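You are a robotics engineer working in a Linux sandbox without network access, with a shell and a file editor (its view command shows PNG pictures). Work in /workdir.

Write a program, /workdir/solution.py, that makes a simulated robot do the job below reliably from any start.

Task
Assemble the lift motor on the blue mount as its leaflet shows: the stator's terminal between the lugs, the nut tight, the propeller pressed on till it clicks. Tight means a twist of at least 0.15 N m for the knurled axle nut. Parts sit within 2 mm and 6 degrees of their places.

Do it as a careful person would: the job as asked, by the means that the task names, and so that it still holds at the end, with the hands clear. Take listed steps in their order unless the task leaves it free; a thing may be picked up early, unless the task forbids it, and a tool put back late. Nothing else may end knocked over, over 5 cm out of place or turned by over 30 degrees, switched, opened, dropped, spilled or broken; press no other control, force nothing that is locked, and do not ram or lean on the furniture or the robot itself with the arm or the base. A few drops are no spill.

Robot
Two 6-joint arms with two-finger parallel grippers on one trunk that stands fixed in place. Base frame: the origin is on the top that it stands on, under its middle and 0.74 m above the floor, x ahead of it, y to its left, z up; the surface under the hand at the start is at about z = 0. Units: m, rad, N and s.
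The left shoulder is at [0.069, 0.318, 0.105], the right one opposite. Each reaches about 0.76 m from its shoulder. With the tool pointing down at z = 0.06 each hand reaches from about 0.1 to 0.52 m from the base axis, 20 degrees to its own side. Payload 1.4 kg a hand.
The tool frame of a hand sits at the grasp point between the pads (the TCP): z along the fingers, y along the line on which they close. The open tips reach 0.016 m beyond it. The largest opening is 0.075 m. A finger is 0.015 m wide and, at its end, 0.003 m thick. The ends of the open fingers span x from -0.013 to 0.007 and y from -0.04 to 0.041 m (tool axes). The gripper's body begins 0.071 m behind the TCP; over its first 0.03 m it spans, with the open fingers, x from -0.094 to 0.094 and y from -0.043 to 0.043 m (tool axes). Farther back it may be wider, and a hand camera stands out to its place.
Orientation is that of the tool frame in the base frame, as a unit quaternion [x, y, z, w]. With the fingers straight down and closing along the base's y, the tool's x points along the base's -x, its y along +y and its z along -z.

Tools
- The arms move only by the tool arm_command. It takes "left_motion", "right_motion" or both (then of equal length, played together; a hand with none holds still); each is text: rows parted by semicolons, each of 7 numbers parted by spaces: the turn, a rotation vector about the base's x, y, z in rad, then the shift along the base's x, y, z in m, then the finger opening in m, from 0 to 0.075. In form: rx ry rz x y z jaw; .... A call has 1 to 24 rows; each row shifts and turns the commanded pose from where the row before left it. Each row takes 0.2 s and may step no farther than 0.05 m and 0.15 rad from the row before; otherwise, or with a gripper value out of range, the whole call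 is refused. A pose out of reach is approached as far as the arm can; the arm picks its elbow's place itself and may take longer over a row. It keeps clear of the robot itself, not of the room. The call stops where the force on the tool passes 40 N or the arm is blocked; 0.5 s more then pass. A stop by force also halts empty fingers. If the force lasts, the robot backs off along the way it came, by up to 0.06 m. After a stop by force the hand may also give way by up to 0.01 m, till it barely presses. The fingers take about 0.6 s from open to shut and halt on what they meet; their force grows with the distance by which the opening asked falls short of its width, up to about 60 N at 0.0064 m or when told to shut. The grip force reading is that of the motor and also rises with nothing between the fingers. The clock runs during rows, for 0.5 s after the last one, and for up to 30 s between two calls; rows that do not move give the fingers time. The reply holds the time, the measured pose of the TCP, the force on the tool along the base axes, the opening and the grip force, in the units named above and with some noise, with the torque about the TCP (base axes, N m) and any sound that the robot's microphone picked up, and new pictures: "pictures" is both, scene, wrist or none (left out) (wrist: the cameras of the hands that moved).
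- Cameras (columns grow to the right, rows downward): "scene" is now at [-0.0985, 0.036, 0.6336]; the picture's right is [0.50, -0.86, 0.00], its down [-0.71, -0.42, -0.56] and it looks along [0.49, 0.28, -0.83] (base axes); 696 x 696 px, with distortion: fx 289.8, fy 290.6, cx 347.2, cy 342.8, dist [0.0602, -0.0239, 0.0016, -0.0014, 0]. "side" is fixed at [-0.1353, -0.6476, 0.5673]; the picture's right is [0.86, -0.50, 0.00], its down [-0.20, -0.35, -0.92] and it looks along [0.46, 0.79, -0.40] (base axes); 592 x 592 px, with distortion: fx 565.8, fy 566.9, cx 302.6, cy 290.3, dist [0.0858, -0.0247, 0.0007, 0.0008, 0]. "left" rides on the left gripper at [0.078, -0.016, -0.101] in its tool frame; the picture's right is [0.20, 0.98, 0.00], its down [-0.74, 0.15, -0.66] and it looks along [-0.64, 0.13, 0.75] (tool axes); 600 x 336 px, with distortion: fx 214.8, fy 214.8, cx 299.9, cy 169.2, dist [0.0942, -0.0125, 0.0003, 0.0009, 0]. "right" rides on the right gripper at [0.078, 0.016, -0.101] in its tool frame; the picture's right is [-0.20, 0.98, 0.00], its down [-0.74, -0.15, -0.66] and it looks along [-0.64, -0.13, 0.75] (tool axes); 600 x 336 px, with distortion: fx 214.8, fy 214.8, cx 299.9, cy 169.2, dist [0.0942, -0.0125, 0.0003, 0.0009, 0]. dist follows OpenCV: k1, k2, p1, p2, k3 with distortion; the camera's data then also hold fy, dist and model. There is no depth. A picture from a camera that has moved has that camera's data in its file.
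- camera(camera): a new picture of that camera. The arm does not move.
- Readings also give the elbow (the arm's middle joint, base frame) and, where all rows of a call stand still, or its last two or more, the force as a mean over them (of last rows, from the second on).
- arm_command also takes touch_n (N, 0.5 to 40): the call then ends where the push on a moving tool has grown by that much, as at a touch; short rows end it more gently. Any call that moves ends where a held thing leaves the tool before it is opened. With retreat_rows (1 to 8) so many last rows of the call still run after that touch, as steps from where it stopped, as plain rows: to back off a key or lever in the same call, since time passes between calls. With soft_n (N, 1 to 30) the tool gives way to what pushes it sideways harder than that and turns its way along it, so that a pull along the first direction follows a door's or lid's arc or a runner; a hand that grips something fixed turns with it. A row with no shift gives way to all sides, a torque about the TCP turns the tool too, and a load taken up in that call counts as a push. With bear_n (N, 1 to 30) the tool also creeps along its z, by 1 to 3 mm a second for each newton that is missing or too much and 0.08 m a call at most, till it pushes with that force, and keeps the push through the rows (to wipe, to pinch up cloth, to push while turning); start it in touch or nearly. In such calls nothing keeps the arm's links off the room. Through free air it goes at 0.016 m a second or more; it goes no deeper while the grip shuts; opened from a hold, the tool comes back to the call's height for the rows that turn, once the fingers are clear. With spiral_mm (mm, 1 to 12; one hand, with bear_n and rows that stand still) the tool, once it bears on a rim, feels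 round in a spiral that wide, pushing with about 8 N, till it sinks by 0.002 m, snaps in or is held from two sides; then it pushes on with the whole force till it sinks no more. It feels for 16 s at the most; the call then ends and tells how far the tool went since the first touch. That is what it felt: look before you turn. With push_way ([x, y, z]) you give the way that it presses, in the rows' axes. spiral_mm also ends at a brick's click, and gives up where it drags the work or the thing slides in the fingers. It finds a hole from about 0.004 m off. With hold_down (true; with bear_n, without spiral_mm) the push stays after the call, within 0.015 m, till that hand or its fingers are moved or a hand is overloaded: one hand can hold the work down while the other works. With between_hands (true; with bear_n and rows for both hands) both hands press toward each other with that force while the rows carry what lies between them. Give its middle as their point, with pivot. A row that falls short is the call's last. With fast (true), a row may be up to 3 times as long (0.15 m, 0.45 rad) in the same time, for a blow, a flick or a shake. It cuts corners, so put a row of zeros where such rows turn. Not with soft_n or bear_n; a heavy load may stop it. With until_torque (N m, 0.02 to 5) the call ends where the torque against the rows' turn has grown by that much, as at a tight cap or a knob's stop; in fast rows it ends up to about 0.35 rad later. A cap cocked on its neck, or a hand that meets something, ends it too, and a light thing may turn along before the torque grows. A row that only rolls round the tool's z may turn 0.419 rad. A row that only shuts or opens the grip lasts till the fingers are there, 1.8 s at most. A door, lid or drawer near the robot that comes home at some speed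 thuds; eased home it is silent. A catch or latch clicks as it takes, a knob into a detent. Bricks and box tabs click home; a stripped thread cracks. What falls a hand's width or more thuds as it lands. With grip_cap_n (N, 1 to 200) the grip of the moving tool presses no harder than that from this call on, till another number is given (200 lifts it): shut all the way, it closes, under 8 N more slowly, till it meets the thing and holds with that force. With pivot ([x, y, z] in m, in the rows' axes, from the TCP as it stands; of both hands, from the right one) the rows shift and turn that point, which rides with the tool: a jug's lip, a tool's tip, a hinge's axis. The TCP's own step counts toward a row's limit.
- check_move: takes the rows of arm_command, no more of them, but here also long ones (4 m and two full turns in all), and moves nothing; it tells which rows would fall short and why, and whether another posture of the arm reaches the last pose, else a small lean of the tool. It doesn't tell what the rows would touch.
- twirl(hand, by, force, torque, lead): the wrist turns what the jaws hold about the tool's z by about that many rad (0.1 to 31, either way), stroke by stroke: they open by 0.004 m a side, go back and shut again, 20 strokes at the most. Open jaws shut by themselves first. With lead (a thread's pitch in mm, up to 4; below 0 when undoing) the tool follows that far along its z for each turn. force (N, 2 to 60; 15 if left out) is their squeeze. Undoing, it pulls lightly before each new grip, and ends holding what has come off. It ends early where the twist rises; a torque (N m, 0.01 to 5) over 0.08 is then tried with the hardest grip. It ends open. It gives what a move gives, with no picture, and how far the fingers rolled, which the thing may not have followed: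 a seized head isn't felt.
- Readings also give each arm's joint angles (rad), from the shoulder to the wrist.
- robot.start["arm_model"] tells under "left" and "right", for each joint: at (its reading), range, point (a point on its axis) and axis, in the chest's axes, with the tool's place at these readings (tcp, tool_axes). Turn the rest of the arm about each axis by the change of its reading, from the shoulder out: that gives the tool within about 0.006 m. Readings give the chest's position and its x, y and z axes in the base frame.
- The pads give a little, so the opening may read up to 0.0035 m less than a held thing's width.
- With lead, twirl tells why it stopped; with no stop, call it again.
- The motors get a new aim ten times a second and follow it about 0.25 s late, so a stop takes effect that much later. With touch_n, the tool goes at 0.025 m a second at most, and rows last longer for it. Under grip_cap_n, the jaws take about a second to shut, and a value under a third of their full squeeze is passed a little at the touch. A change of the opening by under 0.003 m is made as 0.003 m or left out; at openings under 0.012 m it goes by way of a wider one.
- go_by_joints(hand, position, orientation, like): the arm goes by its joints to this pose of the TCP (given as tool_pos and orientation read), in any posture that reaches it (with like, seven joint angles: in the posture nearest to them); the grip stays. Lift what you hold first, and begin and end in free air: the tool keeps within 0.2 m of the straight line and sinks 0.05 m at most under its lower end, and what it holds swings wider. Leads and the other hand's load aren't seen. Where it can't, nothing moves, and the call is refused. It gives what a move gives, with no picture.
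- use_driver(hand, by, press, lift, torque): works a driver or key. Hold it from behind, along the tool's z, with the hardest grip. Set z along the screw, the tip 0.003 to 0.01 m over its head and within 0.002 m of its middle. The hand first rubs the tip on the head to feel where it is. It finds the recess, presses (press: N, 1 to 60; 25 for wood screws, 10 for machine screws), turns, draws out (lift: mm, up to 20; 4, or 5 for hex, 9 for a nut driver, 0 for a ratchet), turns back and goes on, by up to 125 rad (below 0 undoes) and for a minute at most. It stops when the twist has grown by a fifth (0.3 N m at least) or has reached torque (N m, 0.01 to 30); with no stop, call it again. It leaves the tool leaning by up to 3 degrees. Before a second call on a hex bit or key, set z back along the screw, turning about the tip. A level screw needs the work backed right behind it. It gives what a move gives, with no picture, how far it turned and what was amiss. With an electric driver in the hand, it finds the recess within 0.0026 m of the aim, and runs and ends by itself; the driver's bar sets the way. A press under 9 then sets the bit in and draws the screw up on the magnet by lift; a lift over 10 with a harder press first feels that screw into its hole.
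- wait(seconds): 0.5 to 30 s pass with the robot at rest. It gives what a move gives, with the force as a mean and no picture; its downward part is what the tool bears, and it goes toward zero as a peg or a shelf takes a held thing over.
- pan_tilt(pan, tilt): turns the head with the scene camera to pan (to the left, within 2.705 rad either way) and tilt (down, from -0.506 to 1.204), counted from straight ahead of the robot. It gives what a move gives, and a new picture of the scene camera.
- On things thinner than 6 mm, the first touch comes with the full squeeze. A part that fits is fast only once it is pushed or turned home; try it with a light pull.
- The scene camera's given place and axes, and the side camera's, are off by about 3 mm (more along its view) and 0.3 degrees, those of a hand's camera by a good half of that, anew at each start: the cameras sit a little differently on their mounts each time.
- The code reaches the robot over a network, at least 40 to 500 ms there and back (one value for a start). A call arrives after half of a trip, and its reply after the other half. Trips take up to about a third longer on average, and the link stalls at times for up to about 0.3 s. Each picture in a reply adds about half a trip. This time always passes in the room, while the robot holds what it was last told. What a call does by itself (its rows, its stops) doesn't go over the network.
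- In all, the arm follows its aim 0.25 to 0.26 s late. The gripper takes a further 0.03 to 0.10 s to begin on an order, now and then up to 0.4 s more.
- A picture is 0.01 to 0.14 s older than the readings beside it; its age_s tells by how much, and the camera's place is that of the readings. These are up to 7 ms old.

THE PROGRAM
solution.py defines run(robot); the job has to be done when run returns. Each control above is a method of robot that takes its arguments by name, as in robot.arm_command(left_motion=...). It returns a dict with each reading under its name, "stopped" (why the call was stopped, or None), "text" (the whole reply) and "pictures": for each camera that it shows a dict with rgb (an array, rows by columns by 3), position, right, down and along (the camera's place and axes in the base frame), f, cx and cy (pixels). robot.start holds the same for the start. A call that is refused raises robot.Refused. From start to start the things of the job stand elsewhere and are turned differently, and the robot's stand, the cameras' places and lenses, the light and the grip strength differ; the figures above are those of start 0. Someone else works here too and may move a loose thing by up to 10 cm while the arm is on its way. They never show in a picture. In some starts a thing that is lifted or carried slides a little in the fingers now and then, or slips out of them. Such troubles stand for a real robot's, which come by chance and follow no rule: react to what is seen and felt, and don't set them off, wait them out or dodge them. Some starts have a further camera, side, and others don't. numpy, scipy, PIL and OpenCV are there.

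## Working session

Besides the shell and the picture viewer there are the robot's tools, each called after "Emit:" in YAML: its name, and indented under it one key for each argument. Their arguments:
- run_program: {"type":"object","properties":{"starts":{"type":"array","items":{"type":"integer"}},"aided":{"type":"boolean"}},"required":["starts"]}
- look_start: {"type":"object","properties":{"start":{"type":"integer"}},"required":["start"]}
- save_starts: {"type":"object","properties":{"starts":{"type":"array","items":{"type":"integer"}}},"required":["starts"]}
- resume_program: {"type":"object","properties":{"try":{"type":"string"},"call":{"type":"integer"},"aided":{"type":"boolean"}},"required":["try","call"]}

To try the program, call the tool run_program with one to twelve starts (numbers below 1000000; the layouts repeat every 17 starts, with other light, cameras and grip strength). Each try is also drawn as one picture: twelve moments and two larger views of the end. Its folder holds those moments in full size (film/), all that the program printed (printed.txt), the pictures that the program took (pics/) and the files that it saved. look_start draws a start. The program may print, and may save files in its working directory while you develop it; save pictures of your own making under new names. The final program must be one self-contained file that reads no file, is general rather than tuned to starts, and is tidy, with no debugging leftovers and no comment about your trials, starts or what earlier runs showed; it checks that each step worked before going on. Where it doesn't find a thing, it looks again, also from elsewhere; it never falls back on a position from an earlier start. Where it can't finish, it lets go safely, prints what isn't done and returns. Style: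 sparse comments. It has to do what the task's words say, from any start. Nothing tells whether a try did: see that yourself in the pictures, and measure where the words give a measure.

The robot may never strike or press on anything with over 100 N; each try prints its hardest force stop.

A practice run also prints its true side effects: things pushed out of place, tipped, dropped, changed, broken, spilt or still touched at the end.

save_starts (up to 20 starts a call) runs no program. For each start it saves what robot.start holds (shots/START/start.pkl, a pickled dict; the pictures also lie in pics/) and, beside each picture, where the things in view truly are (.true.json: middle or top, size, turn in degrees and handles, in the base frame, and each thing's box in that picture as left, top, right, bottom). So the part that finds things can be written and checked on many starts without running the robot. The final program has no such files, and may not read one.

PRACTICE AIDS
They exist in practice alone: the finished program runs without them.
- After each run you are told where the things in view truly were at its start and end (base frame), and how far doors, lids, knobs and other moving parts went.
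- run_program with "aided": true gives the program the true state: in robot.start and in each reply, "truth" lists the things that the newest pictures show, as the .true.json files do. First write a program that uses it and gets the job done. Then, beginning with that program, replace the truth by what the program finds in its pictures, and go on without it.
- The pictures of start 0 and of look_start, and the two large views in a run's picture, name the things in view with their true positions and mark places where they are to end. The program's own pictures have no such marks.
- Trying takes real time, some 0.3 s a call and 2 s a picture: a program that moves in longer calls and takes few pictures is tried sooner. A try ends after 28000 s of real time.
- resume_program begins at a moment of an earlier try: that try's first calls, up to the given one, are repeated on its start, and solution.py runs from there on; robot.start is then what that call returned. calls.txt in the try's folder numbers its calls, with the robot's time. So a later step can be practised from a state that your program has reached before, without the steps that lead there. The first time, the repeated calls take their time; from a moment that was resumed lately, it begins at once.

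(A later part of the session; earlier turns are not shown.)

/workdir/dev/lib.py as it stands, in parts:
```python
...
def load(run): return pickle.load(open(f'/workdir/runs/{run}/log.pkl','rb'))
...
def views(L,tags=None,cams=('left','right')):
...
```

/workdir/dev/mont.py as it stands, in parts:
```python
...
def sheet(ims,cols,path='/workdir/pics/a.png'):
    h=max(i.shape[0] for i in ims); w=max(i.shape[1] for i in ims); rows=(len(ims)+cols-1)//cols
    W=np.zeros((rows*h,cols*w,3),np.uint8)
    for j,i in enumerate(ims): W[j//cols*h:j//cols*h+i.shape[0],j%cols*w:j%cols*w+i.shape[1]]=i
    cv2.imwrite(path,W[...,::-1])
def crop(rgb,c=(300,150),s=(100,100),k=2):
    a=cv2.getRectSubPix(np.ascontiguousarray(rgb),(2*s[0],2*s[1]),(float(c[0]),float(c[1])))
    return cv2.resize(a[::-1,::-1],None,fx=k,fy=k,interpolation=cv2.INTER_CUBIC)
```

```bash
cd /workdir; ls; ls dev; cat dev/p1_core.py dev/p2_arm.py
```

```text
dev
pics
runs
shots
solution.py
start0
ba.py
base0.py
base1.py
dbg.py
e1.py
e2.py
e3.py
e4.py
kin.py
lib.py
mont.py
p1_core.py
p2_arm.py
p3_vis.py
p4_cal.py
plot.py
vis0.py
"""Assemble the lift motor: bearing, spacer, bearing, stator, bell, nut, propeller."""
import cv2
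import numpy as np
from scipy.ndimage import map_coordinates
from scipy.optimize import least_squares
from scipy.spatial.transform import Rotation

UP = np.array([0.0, 0.0, 1.0])
DOWN = np.diag([-1.0, 1.0, -1.0])
OPEN = 0.075
norm = np.linalg.norm


class Trouble(Exception):
    pass


def rot(vector):
    return cv2.Rodrigues(np.asarray(vector, float))[0]


def rotvec(matrix):
    return Rotation.from_matrix(matrix).as_rotvec()


def wrap(angle, period=2 * np.pi):
    return (angle + period / 2) % period - period / 2


def flat(angle):
    return np.stack([np.cos(angle), np.sin(angle), 0 * angle], -1)


def bearing_of(vector):
    return np.arctan2(vector[1], vector[0])


def attitude(heading, pitch):
    """Tool axes: the camera faces `heading` and the fingers lean that way by `pitch`."""
    return rot(heading * UP) @ rot([0, -pitch, 0]) @ DOWN


def sample(image, uv):
    return map_coordinates(image, [uv[..., 1], uv[..., 0]], order=1, mode="nearest")


def blur(image, sigma):
    return cv2.GaussianBlur(image, (0, 0), sigma)


class Chain:
    """Kinematics of one arm."""

    def __init__(self, start, side):
        model = start["arm_model"][side]
        self.used = [i for i, axis in enumerate(model["axis"]) if norm(axis) > 0.5]
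        chest = np.array(start["chest position"])
        self.at = np.array(model["at"])[self.used]
        self.limits = np.array(model["range"])[self.used]
        self.points = np.array(model["point"])[self.used] + chest
        axes = np.array(model["axis"])[self.used]
        self.axes = axes / norm(axes, axis=1)[:, None]
        self.tcp = np.array(model["tcp"]) + chest
        self.tool = Rotation.from_matrix(np.array(model["tool_axes"]).T).as_matrix()

    def links(self, q):
        R, t, axes, points = np.eye(3), np.zeros(3), [], []
        for axis, point, angle in zip(self.axes, self.points, q - self.at):
            axes.append(R @ axis)
            points.append(R @ point + t)
            R = R @ rot(axis * angle)
            t = points[-1] - R @ point
        return R @ self.tcp + t, R @ self.tool, np.array(axes), np.array(points)

    def pose(self, q):
        return self.links(q)[:2]

    def jacobian(self, q, point=None):
        p, _, axes, points = self.links(q)
        return np.vstack([np.cross(axes, (p if point is None else point) - points).T, axes.T])

    def solve(self, p, R, q):
        for _ in range(30):
            here, turned, axes, points = self.links(q)
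            miss = np.r_[p - here, rotvec(R @ turned.T)]
            if np.abs(miss).max() < 3e-5:
                return q
            J = np.vstack([np.cross(axes, here - points).T, axes.T])
            step = np.linalg.solve(J.T @ J + 1e-5 * np.eye(6), J.T @ miss)
            q = q + step * min(1.0, 0.5 / np.abs(step).max())
        return None

    def loads(self, q):
        """Rough gravity torque on each joint, in N m."""
        p, _, axes, points = self.links(q)
        masses = [(2, 1.4, (points[1] + points[2]) / 2), (3, 1.0, (points[2] + 2 * points[3]) / 3),
                  (5, 0.9, (points[5] + p) / 2 + (points[5] - p) * 0.4)]
        torque = np.zeros(6)
        for n, mass, centre in masses:
            torque[:n] += (np.cross(centre - points[:n], -9.81 * mass * UP) * axes[:n]).sum(1)
        return torque


class View:
    """A picture and the camera that took it."""

    def __init__(self, picture):
        self.rgb = picture["rgb"]
        self.t = np.array(picture["position"], float)
        axes = np.array([picture["right"], picture["down"], picture["along"]]).T
        self.R = Rotation.from_matrix(axes).as_matrix()
        self.K = np.array([[picture["f"], 0, picture["cx"]],
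                           [0, picture.get("fy", picture["f"]), picture["cy"]], [0, 0, 1]])
        self.dist = np.array(picture.get("dist", np.zeros(5)), float)
        self.cache = {}

    def project(self, points):
        local = (np.asarray(points) - self.t) @ self.R
        depth = np.maximum(local[..., 2], 1e-3)
        x, y = local[..., 0] / depth, local[..., 1] / depth
        r2 = np.minimum(x * x + y * y, 3.0)
        k1, k2, p1, p2, k3 = self.dist
        gain = 1 + r2 * (k1 + r2 * (k2 + r2 * k3))
        u = x * gain + 2 * p1 * x * y + p2 * (r2 + 2 * x * x)
        v = y * gain + p1 * (r2 + 2 * y * y) + 2 * p2 * x * y
        return np.stack([u * self.K[0, 0] + self.K[0, 2], v * self.K[1, 1] + self.K[1, 2]], -1)

    def rays(self, uv):
        plain = cv2.undistortPoints(np.array(uv, float).reshape(-1, 1, 2), self.K, self.dist).reshape(-1, 2)
        return np.c_[plain, np.ones(len(plain))] @ self.R.T

    def ground(self, uv, z):
        rays = self.rays(uv)
        return self.t + rays * ((z - self.t[2]) / np.minimum(rays[:, 2:], -1e-3))

    def inside(self, uv, margin=4):
        height, width = self.rgb.shape[:2]
        return ((uv[..., 0] > margin) & (uv[..., 0] < width - 1 - margin)
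                & (uv[..., 1] > margin) & (uv[..., 1] < height - 1 - margin))


class Arm:
    """One arm. Poses are true ones: the readings plus joint errors learnt from the mount."""

    def __init__(self, robot, side):
        self.robot, self.side = robot, side
        self.chain = Chain(robot.start, side)
        self.base = self.chain.points[0] * [1, 1, 0]
        self.reply = robot.start
        self.jaw = OPEN
        self.command = self.q
        self.bias = np.zeros(6)
        self.offsets = np.zeros(6)
        self.flex = np.zeros(6)
        view = View(robot.start["pictures"][side])
        self.lens_R = self.chain.tool.T @ view.R
        self.lens_t = self.chain.tool.T @ (view.t - self.chain.tcp)

    def reading(self, name):
        return np.array(self.reply[f"{self.side}_{name}"])

    @property
    def q(self):
        return self.reading("joint angles")[self.chain.used]

    @property
    def gap(self):
        return float(self.reading("finger_gap"))

    def bent(self, q):
        return q + self.offsets + self.flex * self.chain.loads(q)

    def pose(self, q=None):
        return self.chain.pose(self.bent(self.q if q is None else q))

    def outward(self, p):
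        return bearing_of(p - self.base)

    def solve(self, p, R, seed=None):
        """Motor angles for a true pose, or None if it is out of reach."""
        if seed is None:
            seed = self.chain.at.copy()
            seed[0] += self.chain.axes[0, 2] * wrap(self.outward(p) - self.outward(self.chain.tcp))
            seed[5] = self.chain.axes[5, 2] * wrap(bearing_of(np.cross(R[:, 1], UP)) - self.outward(p))
        true = self.chain.solve(p, R, seed)
        if true is None:
            return None
        q = true - (self.bent(true) - true)
        return q if self.slack(q) > 0 else None

    def slack(self, q):
        low, high = self.chain.limits.T
        return min((q - low).min() - 0.05, (high - q).min() - 0.05, q[2] - 0.25)

    def lean(self, p, R, seed=None):
        """Like solve, but lets the fingers lean outward as far as it takes."""
        axis = np.cross(flat(self.outward(p)), UP)
        for angle in np.arange(0, 1.0, 0.04):
            q = self.solve(p, rot(axis * angle) @ R, seed)
            if q is not None:
                return q
        raise Trouble(f"the {self.side} arm can't reach {p.round(3)}")

    def band(self, q):
        """How far each joint trails its command through friction."""
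        shoulder = 0.009 + 0.0022 * abs(self.chain.loads(q)[1])
        return np.array([0.0045, shoulder, 0.020, 0.013, 0.013, 0.012])

    def send(self, commands, **options):
        rows = []
        p0, R0 = self.chain.pose(self.command)
        for command in commands:
            p1, R1 = self.chain.pose(command)
            turn, shift = rotvec(R1 @ R0.T), p1 - p0
            n = int(max(norm(turn) / 0.148, norm(shift) / 0.049)) + 1
            rows += [" ".join(f"{v:.6f}" for v in [*turn / n, *shift / n, self.jaw])] * n
            p0, R0 = p1, R1
        for i in range(0, len(rows), 24):
            self.reply = self.robot.arm_command(**{self.side + "_motion": "; ".join(rows[i:i + 24])}, **options)
            if self.reply["stopped"] or "out of reach" in self.reply["text"]:
                self.command = self.q
                return False
        self.command = commands[-1]
        return True

    def follow(self, path, rest=1, free=True, **options):
        """Run through motor angles, leading each joint by its friction."""
        start = last = self.q
        lead = np.clip((self.command - start - self.bias) / self.band(start), -1, 1)
        commands = []
        for q in path:
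            lead = np.where(np.abs(q - last) > 4e-4, np.sign(q - last), lead * 0.5)
            commands.append(q + self.bias + lead * self.band(q))
            last = q
        done = self.send(commands + commands[-1:] * rest, **options)
        if done and free:
            moved = (np.abs(lead) == 1) & (lead * (self.q - start) > -0.002)
            self.bias += np.where(moved, np.clip(last - self.q, -0.02, 0.02) * 0.6, 0)
        return done

    def line(self, p, R, step=0.03):
        """Motor angles along a path that curves round the arm's base."""
        p0, R0 = self.pose()
        a0, a1 = self.outward(p0), self.outward(p)
        r0, r1 = norm((p0 - self.base)[:2]), norm((p - self.base)[:2])
        rolls, tilts = [], []
        for angle, axes in ((a0, R0), (a1, R)):
            heading = bearing_of(np.cross(axes[:, 1], UP))
            rolls.append(wrap(heading - angle))
            tilts.append(rotvec(rot(-heading * UP) @ axes @ DOWN))
        swing = wrap(a1 - a0)
        length = norm([swing * (r0 + r1) / 2, r1 - r0, p[2] - p0[2]])
        turn = abs(swing + rolls[1] - rolls[0]) + norm(tilts[1] - tilts[0])
        n = int(max(length / step, turn / 0.13)) + 1
        path, q = [], self.q
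        for s in np.arange(1, n + 1) / n:
            angle = a0 + s * swing
            point = self.base + flat(angle) * (r0 + s * (r1 - r0)) + UP * (p0[2] + s * (p[2] - p0[2]))
            heading = angle + rolls[0] + s * (rolls[1] - rolls[0])
            q = self.lean(point, rot(heading * UP) @ rot(tilts[0] + s * (tilts[1] - tilts[0])) @ DOWN, q)
            path.append(q)
        return path

    def move(self, p, R, step=0.03, **options):
        return self.follow(self.line(np.asarray(p, float), R, step), **options)

    def look(self):
        view = View(self.robot.camera(camera=self.side)["pictures"][self.side])
        tool_R = view.R @ self.lens_R.T
        view.q = self.chain.solve(view.t - tool_R @ self.lens_t, tool_R, self.q)
        return view
```

```bash
cd /workdir; cat dev/p3_vis.py dev/p4_cal.py dev/dbg.py dev/lib.py dev/e4.py; cat /tmp/t.py; cat dev/mont.py
```

```text
def tint(view, name):
    """A colour feature of the picture, white-balanced on its grey parts."""
    if "rgb" not in view.cache:
        rgb = view.rgb.astype(np.float32)
        pixels = rgb[::4, ::4].reshape(-1, 3)
        level = pixels.mean(1)
        pale = pixels[(level > np.percentile(level, 45)) & (np.ptp(pixels, axis=1) < 0.3 * level)]
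        pale = pale if len(pale) > 200 else pixels
        cast = np.median(pale / pale.mean(1, keepdims=True), axis=0)
        view.cache["rgb"] = rgb / (cast * np.percentile(pale.mean(1), 30))
    if name not in view.cache:
        r, g, b = np.moveaxis(blur(view.cache["rgb"], 0.6), 2, 0)
        level = (r + g + b) / 3
        view.cache[name] = {
            "light": lambda: level,
            "blue": lambda: b - r,
            "red": lambda: r - (g + b) / 2,
            "yellow": lambda: (r + g) / 2 - b,
            "green": lambda: g - r,
        }[name]()
    return view.cache[name]


def normals(view, points, tangents, outwards):
    uv = view.project(points)
    along = view.project(points + tangents * 1e-4) - uv
    across = np.c_[along[:, 1], -along[:, 0]] / (norm(along, axis=1)[:, None] + 1e-12)
    side = (across * (view.project(points + outwards * 1e-4) - uv)).sum(1)
    return uv, across * np.where(side < 0, -1, 1)[:, None]


def seek_edges(image, uv, across, reach):
    """The steepest fall of the image along each normal: its place and its height."""
    steps = np.arange(-reach - 1, reach + 1.01, 0.25)
    profile = sample(image, uv[:, None] + steps[None, :, None] * across[:, None])
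    fall = profile[:, :-8] - profile[:, 8:]
    best = fall.argmax(1)
    rows, k = np.arange(len(uv)), np.clip(best, 1, fall.shape[1] - 2)
    a, b, c = fall[rows, k - 1], fall[rows, k], fall[rows, k + 1]
    offset = steps[4 + k] + 0.25 * np.clip((a - c) / np.minimum(2 * (a - 2 * b + c), -1e-9), -1, 1)
    return uv + offset[:, None] * across, np.where(best == k, b, 0)


def refine(residuals, x, prior, spread, scale, rounds=3):
    """Robust Gauss-Newton. Returns the estimate, the information in the data, and the residuals."""
    weight = np.diag(1 / np.asarray(spread) ** 2)
    for _ in range(rounds):
        r = residuals(x)
        J = np.array([(residuals(x + d) - r) / 1e-5 for d in np.eye(len(x)) * 1e-5]).T
        w = 1 / (1 + (r / scale) ** 2) ** 2 / (2 * scale) ** 2
        information = J.T @ (J * w[:, None])
        x = x - np.linalg.solve(information + weight, J.T @ (r * w) + weight @ (x - prior))
    return x, information, residuals(x)


class Mount:
    """The blue mount. Heights are above the bench."""
    HALF, PLATE_NEAR, PLATE_FAR = 0.050, 0.003, 0.0054
    SCREW, SCREW_TOP = 0.040, 0.01055
    FLANGE_R, FLANGE = 0.03115, 0.0301
    TIP = 0.0702

    def __init__(self, centre, yaw):
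        self.centre, self.yaw = np.array([centre[0], centre[1], 0.0]), yaw

    def outline(self, eye):
        """Points on the borders of the blue area, with the way out of it."""
        points, outwards = [], []
        for way in flat(self.yaw + np.arange(4) * np.pi / 2):
            z = self.PLATE_NEAR if (eye - self.centre) @ way > self.HALF else self.PLATE_FAR
            for s in np.linspace(-0.04, 0.04, 27):
                points.append(way * self.HALF + np.cross(UP, way) * s + UP * z)
                outwards.append(way)
        for way in flat(self.yaw + np.radians(np.arange(-148, 149, 4))):
            points.append(way * self.FLANGE_R + UP * self.FLANGE)
            outwards.append(-way)
        return np.array(points) + self.centre, np.array(outwards)

    def screws(self):
        corners = flat(self.yaw + np.pi / 4 + np.arange(4) * np.pi / 2)
        return self.centre + corners * self.SCREW * np.sqrt(2) + UP * self.SCREW_TOP

    def align(self, view, reach):
        """Turn the view so that the plate's outline lies roughly on the blue area."""
        blue = np.clip(tint(view, "blue") / (tint(view, "light") + 0.1) / 0.6, 0, 1)
        mask = np.full(blue.shape, 0, np.float32)
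        corners = self.centre + flat(self.yaw + np.pi / 4 + np.arange(4) * np.pi / 2) * self.HALF * np.sqrt(2)
        rim = np.concatenate([np.linspace(corners[i - 1], corners[i], 6) for i in range(4)]) + UP * self.PLATE_FAR
        flange = self.centre + flat(np.arange(0, 6.28, 0.2)) * self.FLANGE_R + UP * self.FLANGE
        cv2.fillPoly(mask, [view.project(rim).round().astype(np.int32)], 1.0)
        cv2.fillPoly(mask, [view.project(flange).round().astype(np.int32)], 0.0)
        padded = cv2.copyMakeBorder(blue.astype(np.float32) - 0.3, *[reach] * 4, cv2.BORDER_CONSTANT, value=0)
        dv, du = np.unravel_index(cv2.matchTemplate(padded, mask, cv2.TM_CCORR).argmax(), (2 * reach + 1,) * 2)
        uv = view.project(self.centre)
        seen, aimed = view.rays([uv + [du - reach, dv - reach], uv])
        view.R = rot(np.cross(seen / norm(seen), aimed / norm(aimed))) @ view.R

    def track(self, view, shift, turn):
        """Correct the view's pose against the mount, from a guess good to `shift` and `turn`."""
        pivot, t0, R0 = self.centre + UP * self.TIP, view.t.copy(), view.R.copy()

        def place(x):
            view.R, view.t = rot(x[3:]) @ R0, pivot + x[:3] + rot(x[3:]) @ (t0 - pivot)

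        self.align(view, int(np.clip(2000 * shift + 300 * turn, 8, 60)))
        x = np.r_[0.0, 0.0, 0.0, rotvec(view.R @ R0.T)]
        x[:3] = t0 - pivot - rot(x[3:]) @ (t0 - pivot)
        blue, light = tint(view, "blue"), tint(view, "light")
        pits = blur(light, 2.0) - blur(light, 0.5)
        grid = np.stack(np.meshgrid(*[np.arange(-2, 2.01, 0.2)] * 2), -1).reshape(-1, 2)
        for reach in (10, 6, 3, 2, 1.5):
            place(x)
            points, outwards = self.outline(view.t)
            uv, across = normals(view, points, np.cross(UP, outwards), outwards)
            found, fall = seek_edges(blue, uv, across, reach)
            beyond = found + 3 * across
            good = (view.inside(uv) & (fall > 0.16) & (sample(light, beyond) > 0.5)
                    & (np.abs(sample(blue, beyond)) < 0.2))
            heads, seen = [], []
            for screw in self.screws() if reach < 3 else []:
                near = view.project(screw) + grid
                depth = map_coordinates(pits, near.T[::-1], order=3, prefilter=False, mode="nearest")
                if view.inside(near[0], 8) and depth.max() > 0.06 and np.abs(grid[depth.argmax()]).max() < 1.9:
                    heads.append(screw)
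                    seen.append(near[depth.argmax()])

            def residuals(x):
                place(x)
                edges = ((view.project(points[good]) - found[good]) * across[good]).sum(1)
                dots = (view.project(np.reshape(heads, (-1, 3))) - np.reshape(seen, (-1, 2))).ravel()
                return np.r_[edges, dots, dots, dots, dots]

            x, information, r = refine(residuals, x, np.zeros(6), [shift] * 3 + [turn] * 3, max(0.5, reach / 4))
        view.information, view.pivot = information, pivot
        view.support = int((np.abs(r[:good.sum()]) < 0.6).sum())
        view.debug = (found[good], np.reshape(seen, (-1, 2)), r)
        return view.support >= 35


def seat_camera(arm, views):
    """Where the hand camera really sits, from where it shows the open fingertips."""
    light = np.minimum(np.max([tint(view, "light") for view in views], axis=0), 1.05)
    probe = View.__new__(View)
    probe.K, probe.dist, probe.R, probe.t = views[0].K, views[0].dist, arm.lens_R, arm.lens_t
    tips = np.array([[0.006, -0.0389, 0.014], [0.006, 0.0389, 0.014]])
    seen = []
    for uv in np.round(probe.project(tips) + [0, 6]):
        patch = cv2.resize(cv2.getRectSubPix(light, (41, 41), tuple(uv)), None, fx=5, fy=5,
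                           interpolation=cv2.INTER_CUBIC)
        dark, bright = np.percentile(patch[-50:], 15), np.median(patch[:50])
        labels = cv2.connectedComponents((patch < (dark + bright) / 2).astype(np.uint8))[1]
        if bright < 1.5 * dark or not labels[-1].any():
            return False
        rows, columns = np.nonzero(labels == np.bincount(labels[-1][labels[-1] > 0]).argmax())
        seen.append(uv + (np.c_[columns, rows][:600].mean(0) - 102) / 5)

    def residuals(shift):
        probe.t = arm.lens_t + shift
        return (probe.project(tips) - seen).ravel()

    shift = least_squares(lambda x: np.r_[residuals(x) / 0.4, x / 0.003], np.zeros(3), x_scale=0.001).x
    r = residuals(shift)
    if norm(shift) > 0.009 or np.abs(r).max() > 1.5:
        return False
    arm.lens_shift = shift
    return True


import pickle
np.set_printoptions(precision=4, suppress=True, linewidth=170)
LOG = []
TAG = ['']
class Spy:
    def __init__(s, robot): s.r = robot; s.start = robot.start; s.Refused = robot.Refused
    def __getattr__(s, name):
        f = getattr(s.r, name)
        def call(**kw):
            r = f(**kw)
            e = dict(call=name, kw=kw, r=r, tag=TAG[0])
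            if name == 'camera': e['cam'] = kw['camera']
            if name == 'pan_tilt': e['cam'] = 'scene'
            LOG.append(e)
            x = [l for l in r['text'].split('\n') if not l.startswith(('left_', 'right_', 'clock', 'chest', 'head', 'left joints', 'right joints', 'stops so', 'taken'))]
            if x: print('   !', len(LOG), name, x)
            return r
        return call
def dump(robot): pickle.dump([dict(call='start', r=robot.start)] + LOG, open('log.pkl', 'wb'))
def truth(r, name): return [t for t in r['truth'] if name in t['name'] and 'leaf' not in t['name']]
import pickle,sys,time
exec(''.join(open('/workdir/dev/'+f).read() for f in sorted(__import__('os').listdir('/workdir/dev')) if f.startswith('p') and f[1].isdigit()))
from mont import sheet,crop
np.set_printoptions(precision=3, suppress=True, linewidth=190)
def load(run): return pickle.load(open(f'/workdir/runs/{run}/log.pkl','rb'))
class Fake:
    def __init__(s,start): s.start=start
def views(L,tags=None,cams=('left','right')):
    arms={s:Arm(Fake(L[0]['r']),s) for s in ('left','right')}; out=[]
    for i,e in enumerate(L):
        if 'left_joint angles' in e['r']:
            for a in arms.values(): a.reply=e['r']
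        if e.get('cam') in cams and (tags is None or any(e['tag'].startswith(t) for t in tags)):
            v=View(e['r']['pictures'][e['cam']]); v.side=e['cam']; v.tag=e['tag']; v.i=i; v.e=e
            if v.side in arms:
                A=arms[v.side]; tR=v.R@A.lens_R.T; v.q=A.chain.solve(v.t-tR@A.lens_t,tR,A.q); v.gap=A.gap
            out.append(v)
    return arms,out
def draw(v,pts,c=None,s=(90,90),k=2,cols=((255,255,0),(255,0,255),(0,255,0),(255,128,0))):
    c=np.array((300,120) if c is None else c,float); I=np.ascontiguousarray(crop(v.rgb,c,s,k))
    for P,col in zip(pts,cols):
        for u in np.reshape(P,(-1,2)):
            w=(c-u+np.array(s))*k-0.5
            if np.abs(w).max()<5000: cv2.circle(I,(int(w[0]*16),int(w[1]*16)),10,col,-1,cv2.LINE_AA,4)
    return I
def mount_xy(robot):
    v=View(robot.start['pictures']['scene']); hsv=cv2.cvtColor(v.rgb,cv2.COLOR_RGB2HSV)
    m=((hsv[...,0]>90)&(hsv[...,0]<110)&(hsv[...,1]>150)&(hsv[...,2]>70)).astype(np.uint8)
    n,lab,st,c=cv2.connectedComponentsWithStats(cv2.morphologyEx(m,cv2.MORPH_CLOSE,np.ones((5,5))))
    for k in range(1,n):
        if st[k,4]>150:
            y,x=np.nonzero(lab==k); P=v.ground(np.c_[x,y],0.006); r=cv2.minAreaRect((P[:,:2]*1000).astype(np.float32))
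            if 0.1<P[:,0].mean()<0.6 and min(r[1])>80: return np.r_[np.array(r[0])/1000,0]
def run(robot):
  robot=Spy(robot)
  try:
    M=mount_xy(robot); print(M)
    arms=[Arm(robot,'left'),Arm(robot,'right')]
    def go(A,p,h,pitch,tag):
        TAG[0]=tag; path=A.line(np.array(p),attitude(h,pitch)); A.follow(path,rest=2)
        print(tag,((A.q-path[-1])*1000).round(),((A.pose()[0]-A.pose(path[-1])[0])*1000).round(1),(A.bias*1000).round()); A.look()
    def hop(A,p,h,pitch,tag):
        p0,R0=A.pose(); A.move([*p0[:2],0.125],R0); A.move([*p[:2],0.125],attitude(h,pitch)); go(A,p,h,pitch,tag)
    for A in arms:
        a=A.outward(M)
        if norm(M-A.base)<0.5:
            for roll,pitch in ((0,0.05),(0.9,0.1),(1.6,0.1),(0,0.3),(-0.8,0.1),(-1.6,0.1)):
                go(A,M+[0,0,0.118]+flat(a+roll)*0.015,a+roll,pitch,'mount')
            for r,da in ((0.15,0),(0.22,0),(0.3,0),(0.3,0.5),(0.3,-0.5),(0.46,0.0)):
                p=A.base+flat(a+da)*r+[0,0,0.13]; d=M-p
                if norm(d[:2])<0.02: continue
                h=bearing_of(d+flat(a)*0.1)
                go(A,p,h,float(np.clip(np.arctan2(norm(d[:2])+0.08,0.22)-0.55,0,0.5)) if r<norm(M-A.base) else 0,'far')
        for name in ('ball','spacer','stator','nut','bell','propeller'):
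            th=truth(robot.start,name)[0]; c=np.array(th['centre'])
            if min(arms,key=lambda B:norm((c-B.base)[:2])) is not A: continue
            a=A.outward(c); top=th['foot_top_z'][1]
            hop(A,[*c[:2],top+0.05],a,0.25,name)
            go(A,[*c[:2],top+0.032],a,0.25,name)
            go(A,[*c[:2],top+0.04],a+0.9,0.2,name)
            go(A,[*c[:2],top+0.04],a-0.7,0.3,name)
        p0,R0=A.pose(); A.move([*p0[:2],0.125],R0)
        A.move(A.base+[0.25,0.1*np.sign(A.base[1]),0.14],attitude(0,0.2))
    L,Rr=arms; TAG[0]='finger'
    L.move([0.27,0.06,0.14],attitude(0,0)); Rr.move([0.27,-0.11,0.15],attitude(np.pi/2,0.8)); Rr.look(); robot.camera(camera='scene')
  finally: dump(robot)
import sys; sys.path.insert(0,'/workdir/dev')
from lib import *
L4=pickle.load(open('/workdir/runs/004_start1/log.pkl','rb')); s1=pickle.load(open('/workdir/shots/1/start.pkl','rb'))
L4=[dict(r=s1)]+L4
for run,L,M,side in (('4',L4,(0.365,0.05),'left'),('8',load('006_start8'),(0.365,0.05),'left'),('8',load('006_start8'),(0.365,0.05),'right'),('2',load('006_start2'),(0.315,0.297),'left')):
    arms,V=views(L,['mount','far']); m=Mount(M,0); A=arms[side]; V=[v for v in V if v.side==side]
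    print(seat_camera(A,V[:6]),A.lens_shift*1000)
    V=[v for v in V if m.track(v,0.015,0.08) and v.support>60]
    W=[np.linalg.cholesky(np.linalg.inv(np.linalg.inv(v.information+np.eye(6))+np.diag([0.0005]*3+[0.003]*3)**2)).T for v in V]
    def miss(x):
        A.offsets=x[:6]; A.flex=np.r_[0,x[6:9],0,0]; out=[]
        for v in V:
            p,R=A.pose(v.q); t=p+R@(A.lens_t+A.lens_shift+x[13:16]); R=R@rot(x[18:21])@A.lens_R
            Rm=rot(np.r_[x[16:18],x[12]]); vt=m.centre+x[9:12]+Rm@(v.t-m.centre); vR=Rm@v.R
            dR=R@vR.T; pv=m.centre+x[9:12]+Rm@(v.pivot-m.centre); out.append(np.r_[t+dR@(pv-vt)-pv,rotvec(dR)])
        return np.array(out)
    for fl,ls,ti,lr in ((1e-6,1e-6,1e-6,1e-6),(0.005,1e-6,1e-6,1e-6),(1e-6,1e-6,0.03,1e-6),(1e-6,0.005,1e-6,0.01),(0.005,0.005,0.03,0.01)):
        sp=np.array([0.04]*6+[fl,fl,fl*4]+[0.02,0.02,0.02,0.04]+[ls]*3+[ti]*2+[lr]*3)
        r=least_squares(lambda y:np.r_[np.concatenate([w@e for w,e in zip(W,miss(y*sp))]),y],np.zeros(21)); x=r.x*sp; sd=np.sqrt(np.diag(np.linalg.inv(r.jac.T@r.jac)))*sp
        x1=(x*1000).round(1)
        print(run,side,len(V),'chi2 %.1f'%(2*r.cost),'off',x1[:6].round(),'flex',x1[6:9],'mount',x1[9:13],'lens',x1[13:16],x1[18:],'tilt',x1[16:18])
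    e=miss(x); print('  rms',(np.sqrt((e[:6]**2).mean(0))*1000).round(1))
import pickle,sys,numpy as np,cv2
def pics(run,tag=None):
    L=pickle.load(open(f'/workdir/runs/{run}/log.pkl','rb'))
    return [e for e in L if 'cam' in e and (tag is None or e['tag'] in tag)]
def im(e): return e['r']['pictures'][e['cam']]
def sheet(ims,cols,path='/workdir/pics/a.png'):
    h=max(i.shape[0] for i in ims); w=max(i.shape[1] for i in ims); rows=(len(ims)+cols-1)//cols
    W=np.zeros((rows*h,cols*w,3),np.uint8)
    for j,i in enumerate(ims): W[j//cols*h:j//cols*h+i.shape[0],j%cols*w:j%cols*w+i.shape[1]]=i
    cv2.imwrite(path,W[...,::-1])
def crop(rgb,c=(300,150),s=(100,100),k=2):
    a=cv2.getRectSubPix(np.ascontiguousarray(rgb),(2*s[0],2*s[1]),(float(c[0]),float(c[1])))
    return cv2.resize(a[::-1,::-1],None,fx=k,fy=k,interpolation=cv2.INTER_CUBIC)
```

View /workdir/start0/pics/000_scene.png

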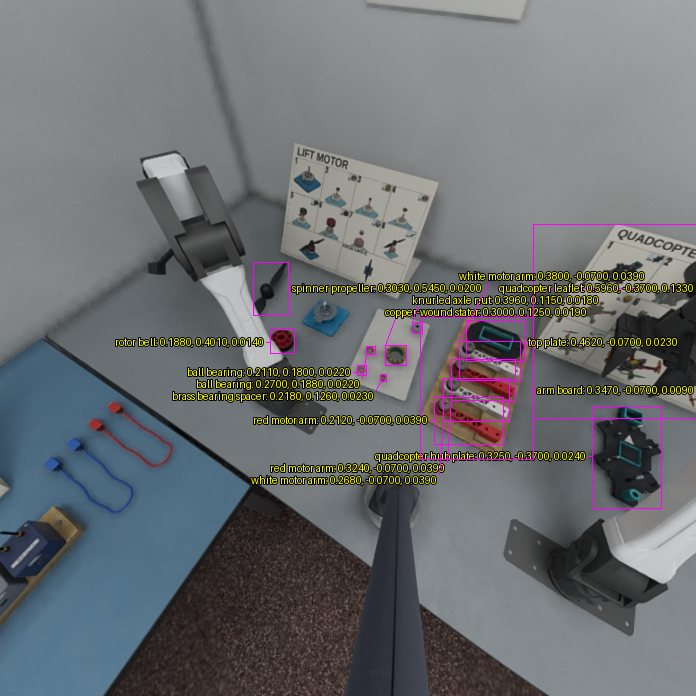

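```bash
cd /workdir; ls shots shots/1 shots/1/pics runs runs/006_start8 | head -80; cat shots/1/pics/*scene*.true.json | head -150
```

```text
runs:
002_start1
003_start1
004_start1
005_start3
006_start2
006_start8

runs/006_start8:
calls.txt
film
film.png
log.pkl
pics
printed.txt
solution.py

shots:
0
1
10
11
12
13
14
15
16
2
3
4
5
6
7
8
9

shots/1:
pics
start.pkl

shots/1/pics:
000_left.json
000_left.png
000_left.true.json
000_right.json
000_right.png
000_right.true.json
000_scene.json
000_scene.png
000_scene.true.json
000_side.json
000_side.png
000_side.true.json
{"time_s": 0.0, "things": [{"name": "ball bearing", "centre": [0.235, -0.082, 0.022], "size": [0.022, 0.022, 0.007], "yaw": 69.0, "tilt": 0, "foot_top_z": [0.018, 0.025], "box": [410, 381, 422, 392]}, {"name": "ball bearing", "centre": [0.292, -0.103, 0.022], "size": [0.022, 0.022, 0.007], "yaw": 69.0, "tilt": 0, "foot_top_z": [0.018, 0.025], "box": [422, 359, 432, 369]}, {"name": "brass bearing spacer", "centre": [0.216, -0.134, 0.023], "size": [0.014, 0.014, 0.01], "yaw": 69.0, "tilt": 0, "foot_top_z": [0.018, 0.028], "box": [439, 394, 447, 403]}, {"name": "copper-wound stator", "centre": [0.28, -0.181, 0.019], "size": [0.05, 0.066, 0.022], "yaw": -111.0, "tilt": 0, "foot_top_z": [0.008, 0.03], "box": [453, 358, 480, 390]}, {"name": "rotor bell", "centre": [0.434, -0.067, 0.014], "size": [0.058, 0.058, 0.028], "yaw": -126.0, "tilt": 0, "foot_top_z": [0.0, 0.028], "box": [398, 301, 424, 326]}, {"name": "knurled axle nut", "centre": [0.363, -0.202, 0.018], "size": [0.026, 0.026, 0.019], "yaw": -50.0, "tilt": 0, "foot_top_z": [0.008, 0.027], "box": [465, 336, 479, 349]}, {"name": "spinner propeller", "centre": [0.348, 0.217, 0.02], "size": [0.038, 0.28, 0.04], "yaw": 49.0, "tilt": 0, "foot_top_z": [0.0, 0.04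], "box": [232, 298, 334, 365]}, {"name": "red motor arm", "centre": [0.374, -0.37, 0.039], "size": [0.136, 0.032, 0.062], "yaw": 90.0, "tilt": 0, "foot_top_z": [0.008, 0.07], "box": [521, 328, 594, 355]}, {"name": "white motor arm", "centre": [0.43, -0.37, 0.039], "size": [0.136, 0.032, 0.062], "yaw": 90.0, "tilt": 0, "foot_top_z": [0.008, 0.07], "box": [518, 308, 586, 333]}, {"name": "white motor arm", "centre": [0.318, -0.37, 0.039], "size": [0.136, 0.032, 0.062], "yaw": 90.0, "tilt": 0, "foot_top_z": [0.008, 0.07], "box": [525, 351, 599, 378]}, {"name": "arm board", "centre": [0.397, -0.37, 0.009], "size": [0.17, 0.33, 0.018], "yaw": -90.0, "tilt": 0, "foot_top_z": [0.0, 0.019], "box": [499, 284, 595, 414]}, {"name": "top plate", "centre": [0.512, -0.37, 0.023], "size": [0.092, 0.136, 0.014], "yaw": 0.0, "tilt": 0, "foot_top_z": [0.016, 0.03], "box": [510, 283, 573, 316]}, {"name": "red motor arm", "centre": [0.262, -0.37, 0.039], "size": [0.136, 0.032, 0.062], "yaw": 90.0, "tilt": 0, "foot_top_z": [0.008, 0.07], "box": [530, 375, 588, 399]}, {"name": "motor parts board", "centre": [0.304, -0.156, 0.012], "size": [0.15, 0.24, 0.024], "yaw": -111.0, "tilt": 0, "foot_top_z": [0.0, 0.024], "box": [396, 315, 500, 431]}, {"name": "lift motor leaflet", "centre": [0.612, 0.005, 0.133], "size": [0.42, 0.193, 0.265], "yaw": -92.0, "tilt": 0, "foot_top_z": [0.0, 0.265], "box": [301, 141, 502, 298]}, {"name": "quadcopter hub plate", "centre": [0.375, -0.67, 0.024], "size": [0.119, 0.205, 0.047], "yaw": -90.0, "tilt": 0, "foot_top_z": [0.0, 0.047], "box": [681, 351, 707, 394]}]}
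```

```bash
cd /workdir/dev; cat > /tmp/a.py <<'E'
import sys; sys.path.insert(0,'/workdir/dev')
from lib import *
L=load('006_start8')
arms,V=views(L,['ball','spacer','stator','nut','bell','propeller'])
print([(v.side,v.tag) for v in V])
sheet([crop(v.rgb,(300,130),(75,65),2.5) for v in V[:16]],4,'/workdir/pics/a.png')
sheet([crop(v.rgb,(300,150),(150,110),1.6) for v in V[16:24]],3,'/workdir/pics/b.png')
E
python /tmp/a.py
```

```text
[('left', 'propeller'), ('left', 'propeller'), ('left', 'propeller'), ('left', 'propeller'), ('right', 'ball'), ('right', 'ball'), ('right', 'ball'), ('right', 'ball'), ('right', 'spacer'), ('right', 'spacer'), ('right', 'spacer'), ('right', 'spacer'), ('right', 'stator'), ('right', 'stator'), ('right', 'stator'), ('right', 'stator'), ('right', 'nut'), ('right', 'nut'), ('right', 'nut'), ('right', 'nut'), ('right', 'bell'), ('right', 'bell'), ('right', 'bell'), ('right', 'bell')]
```

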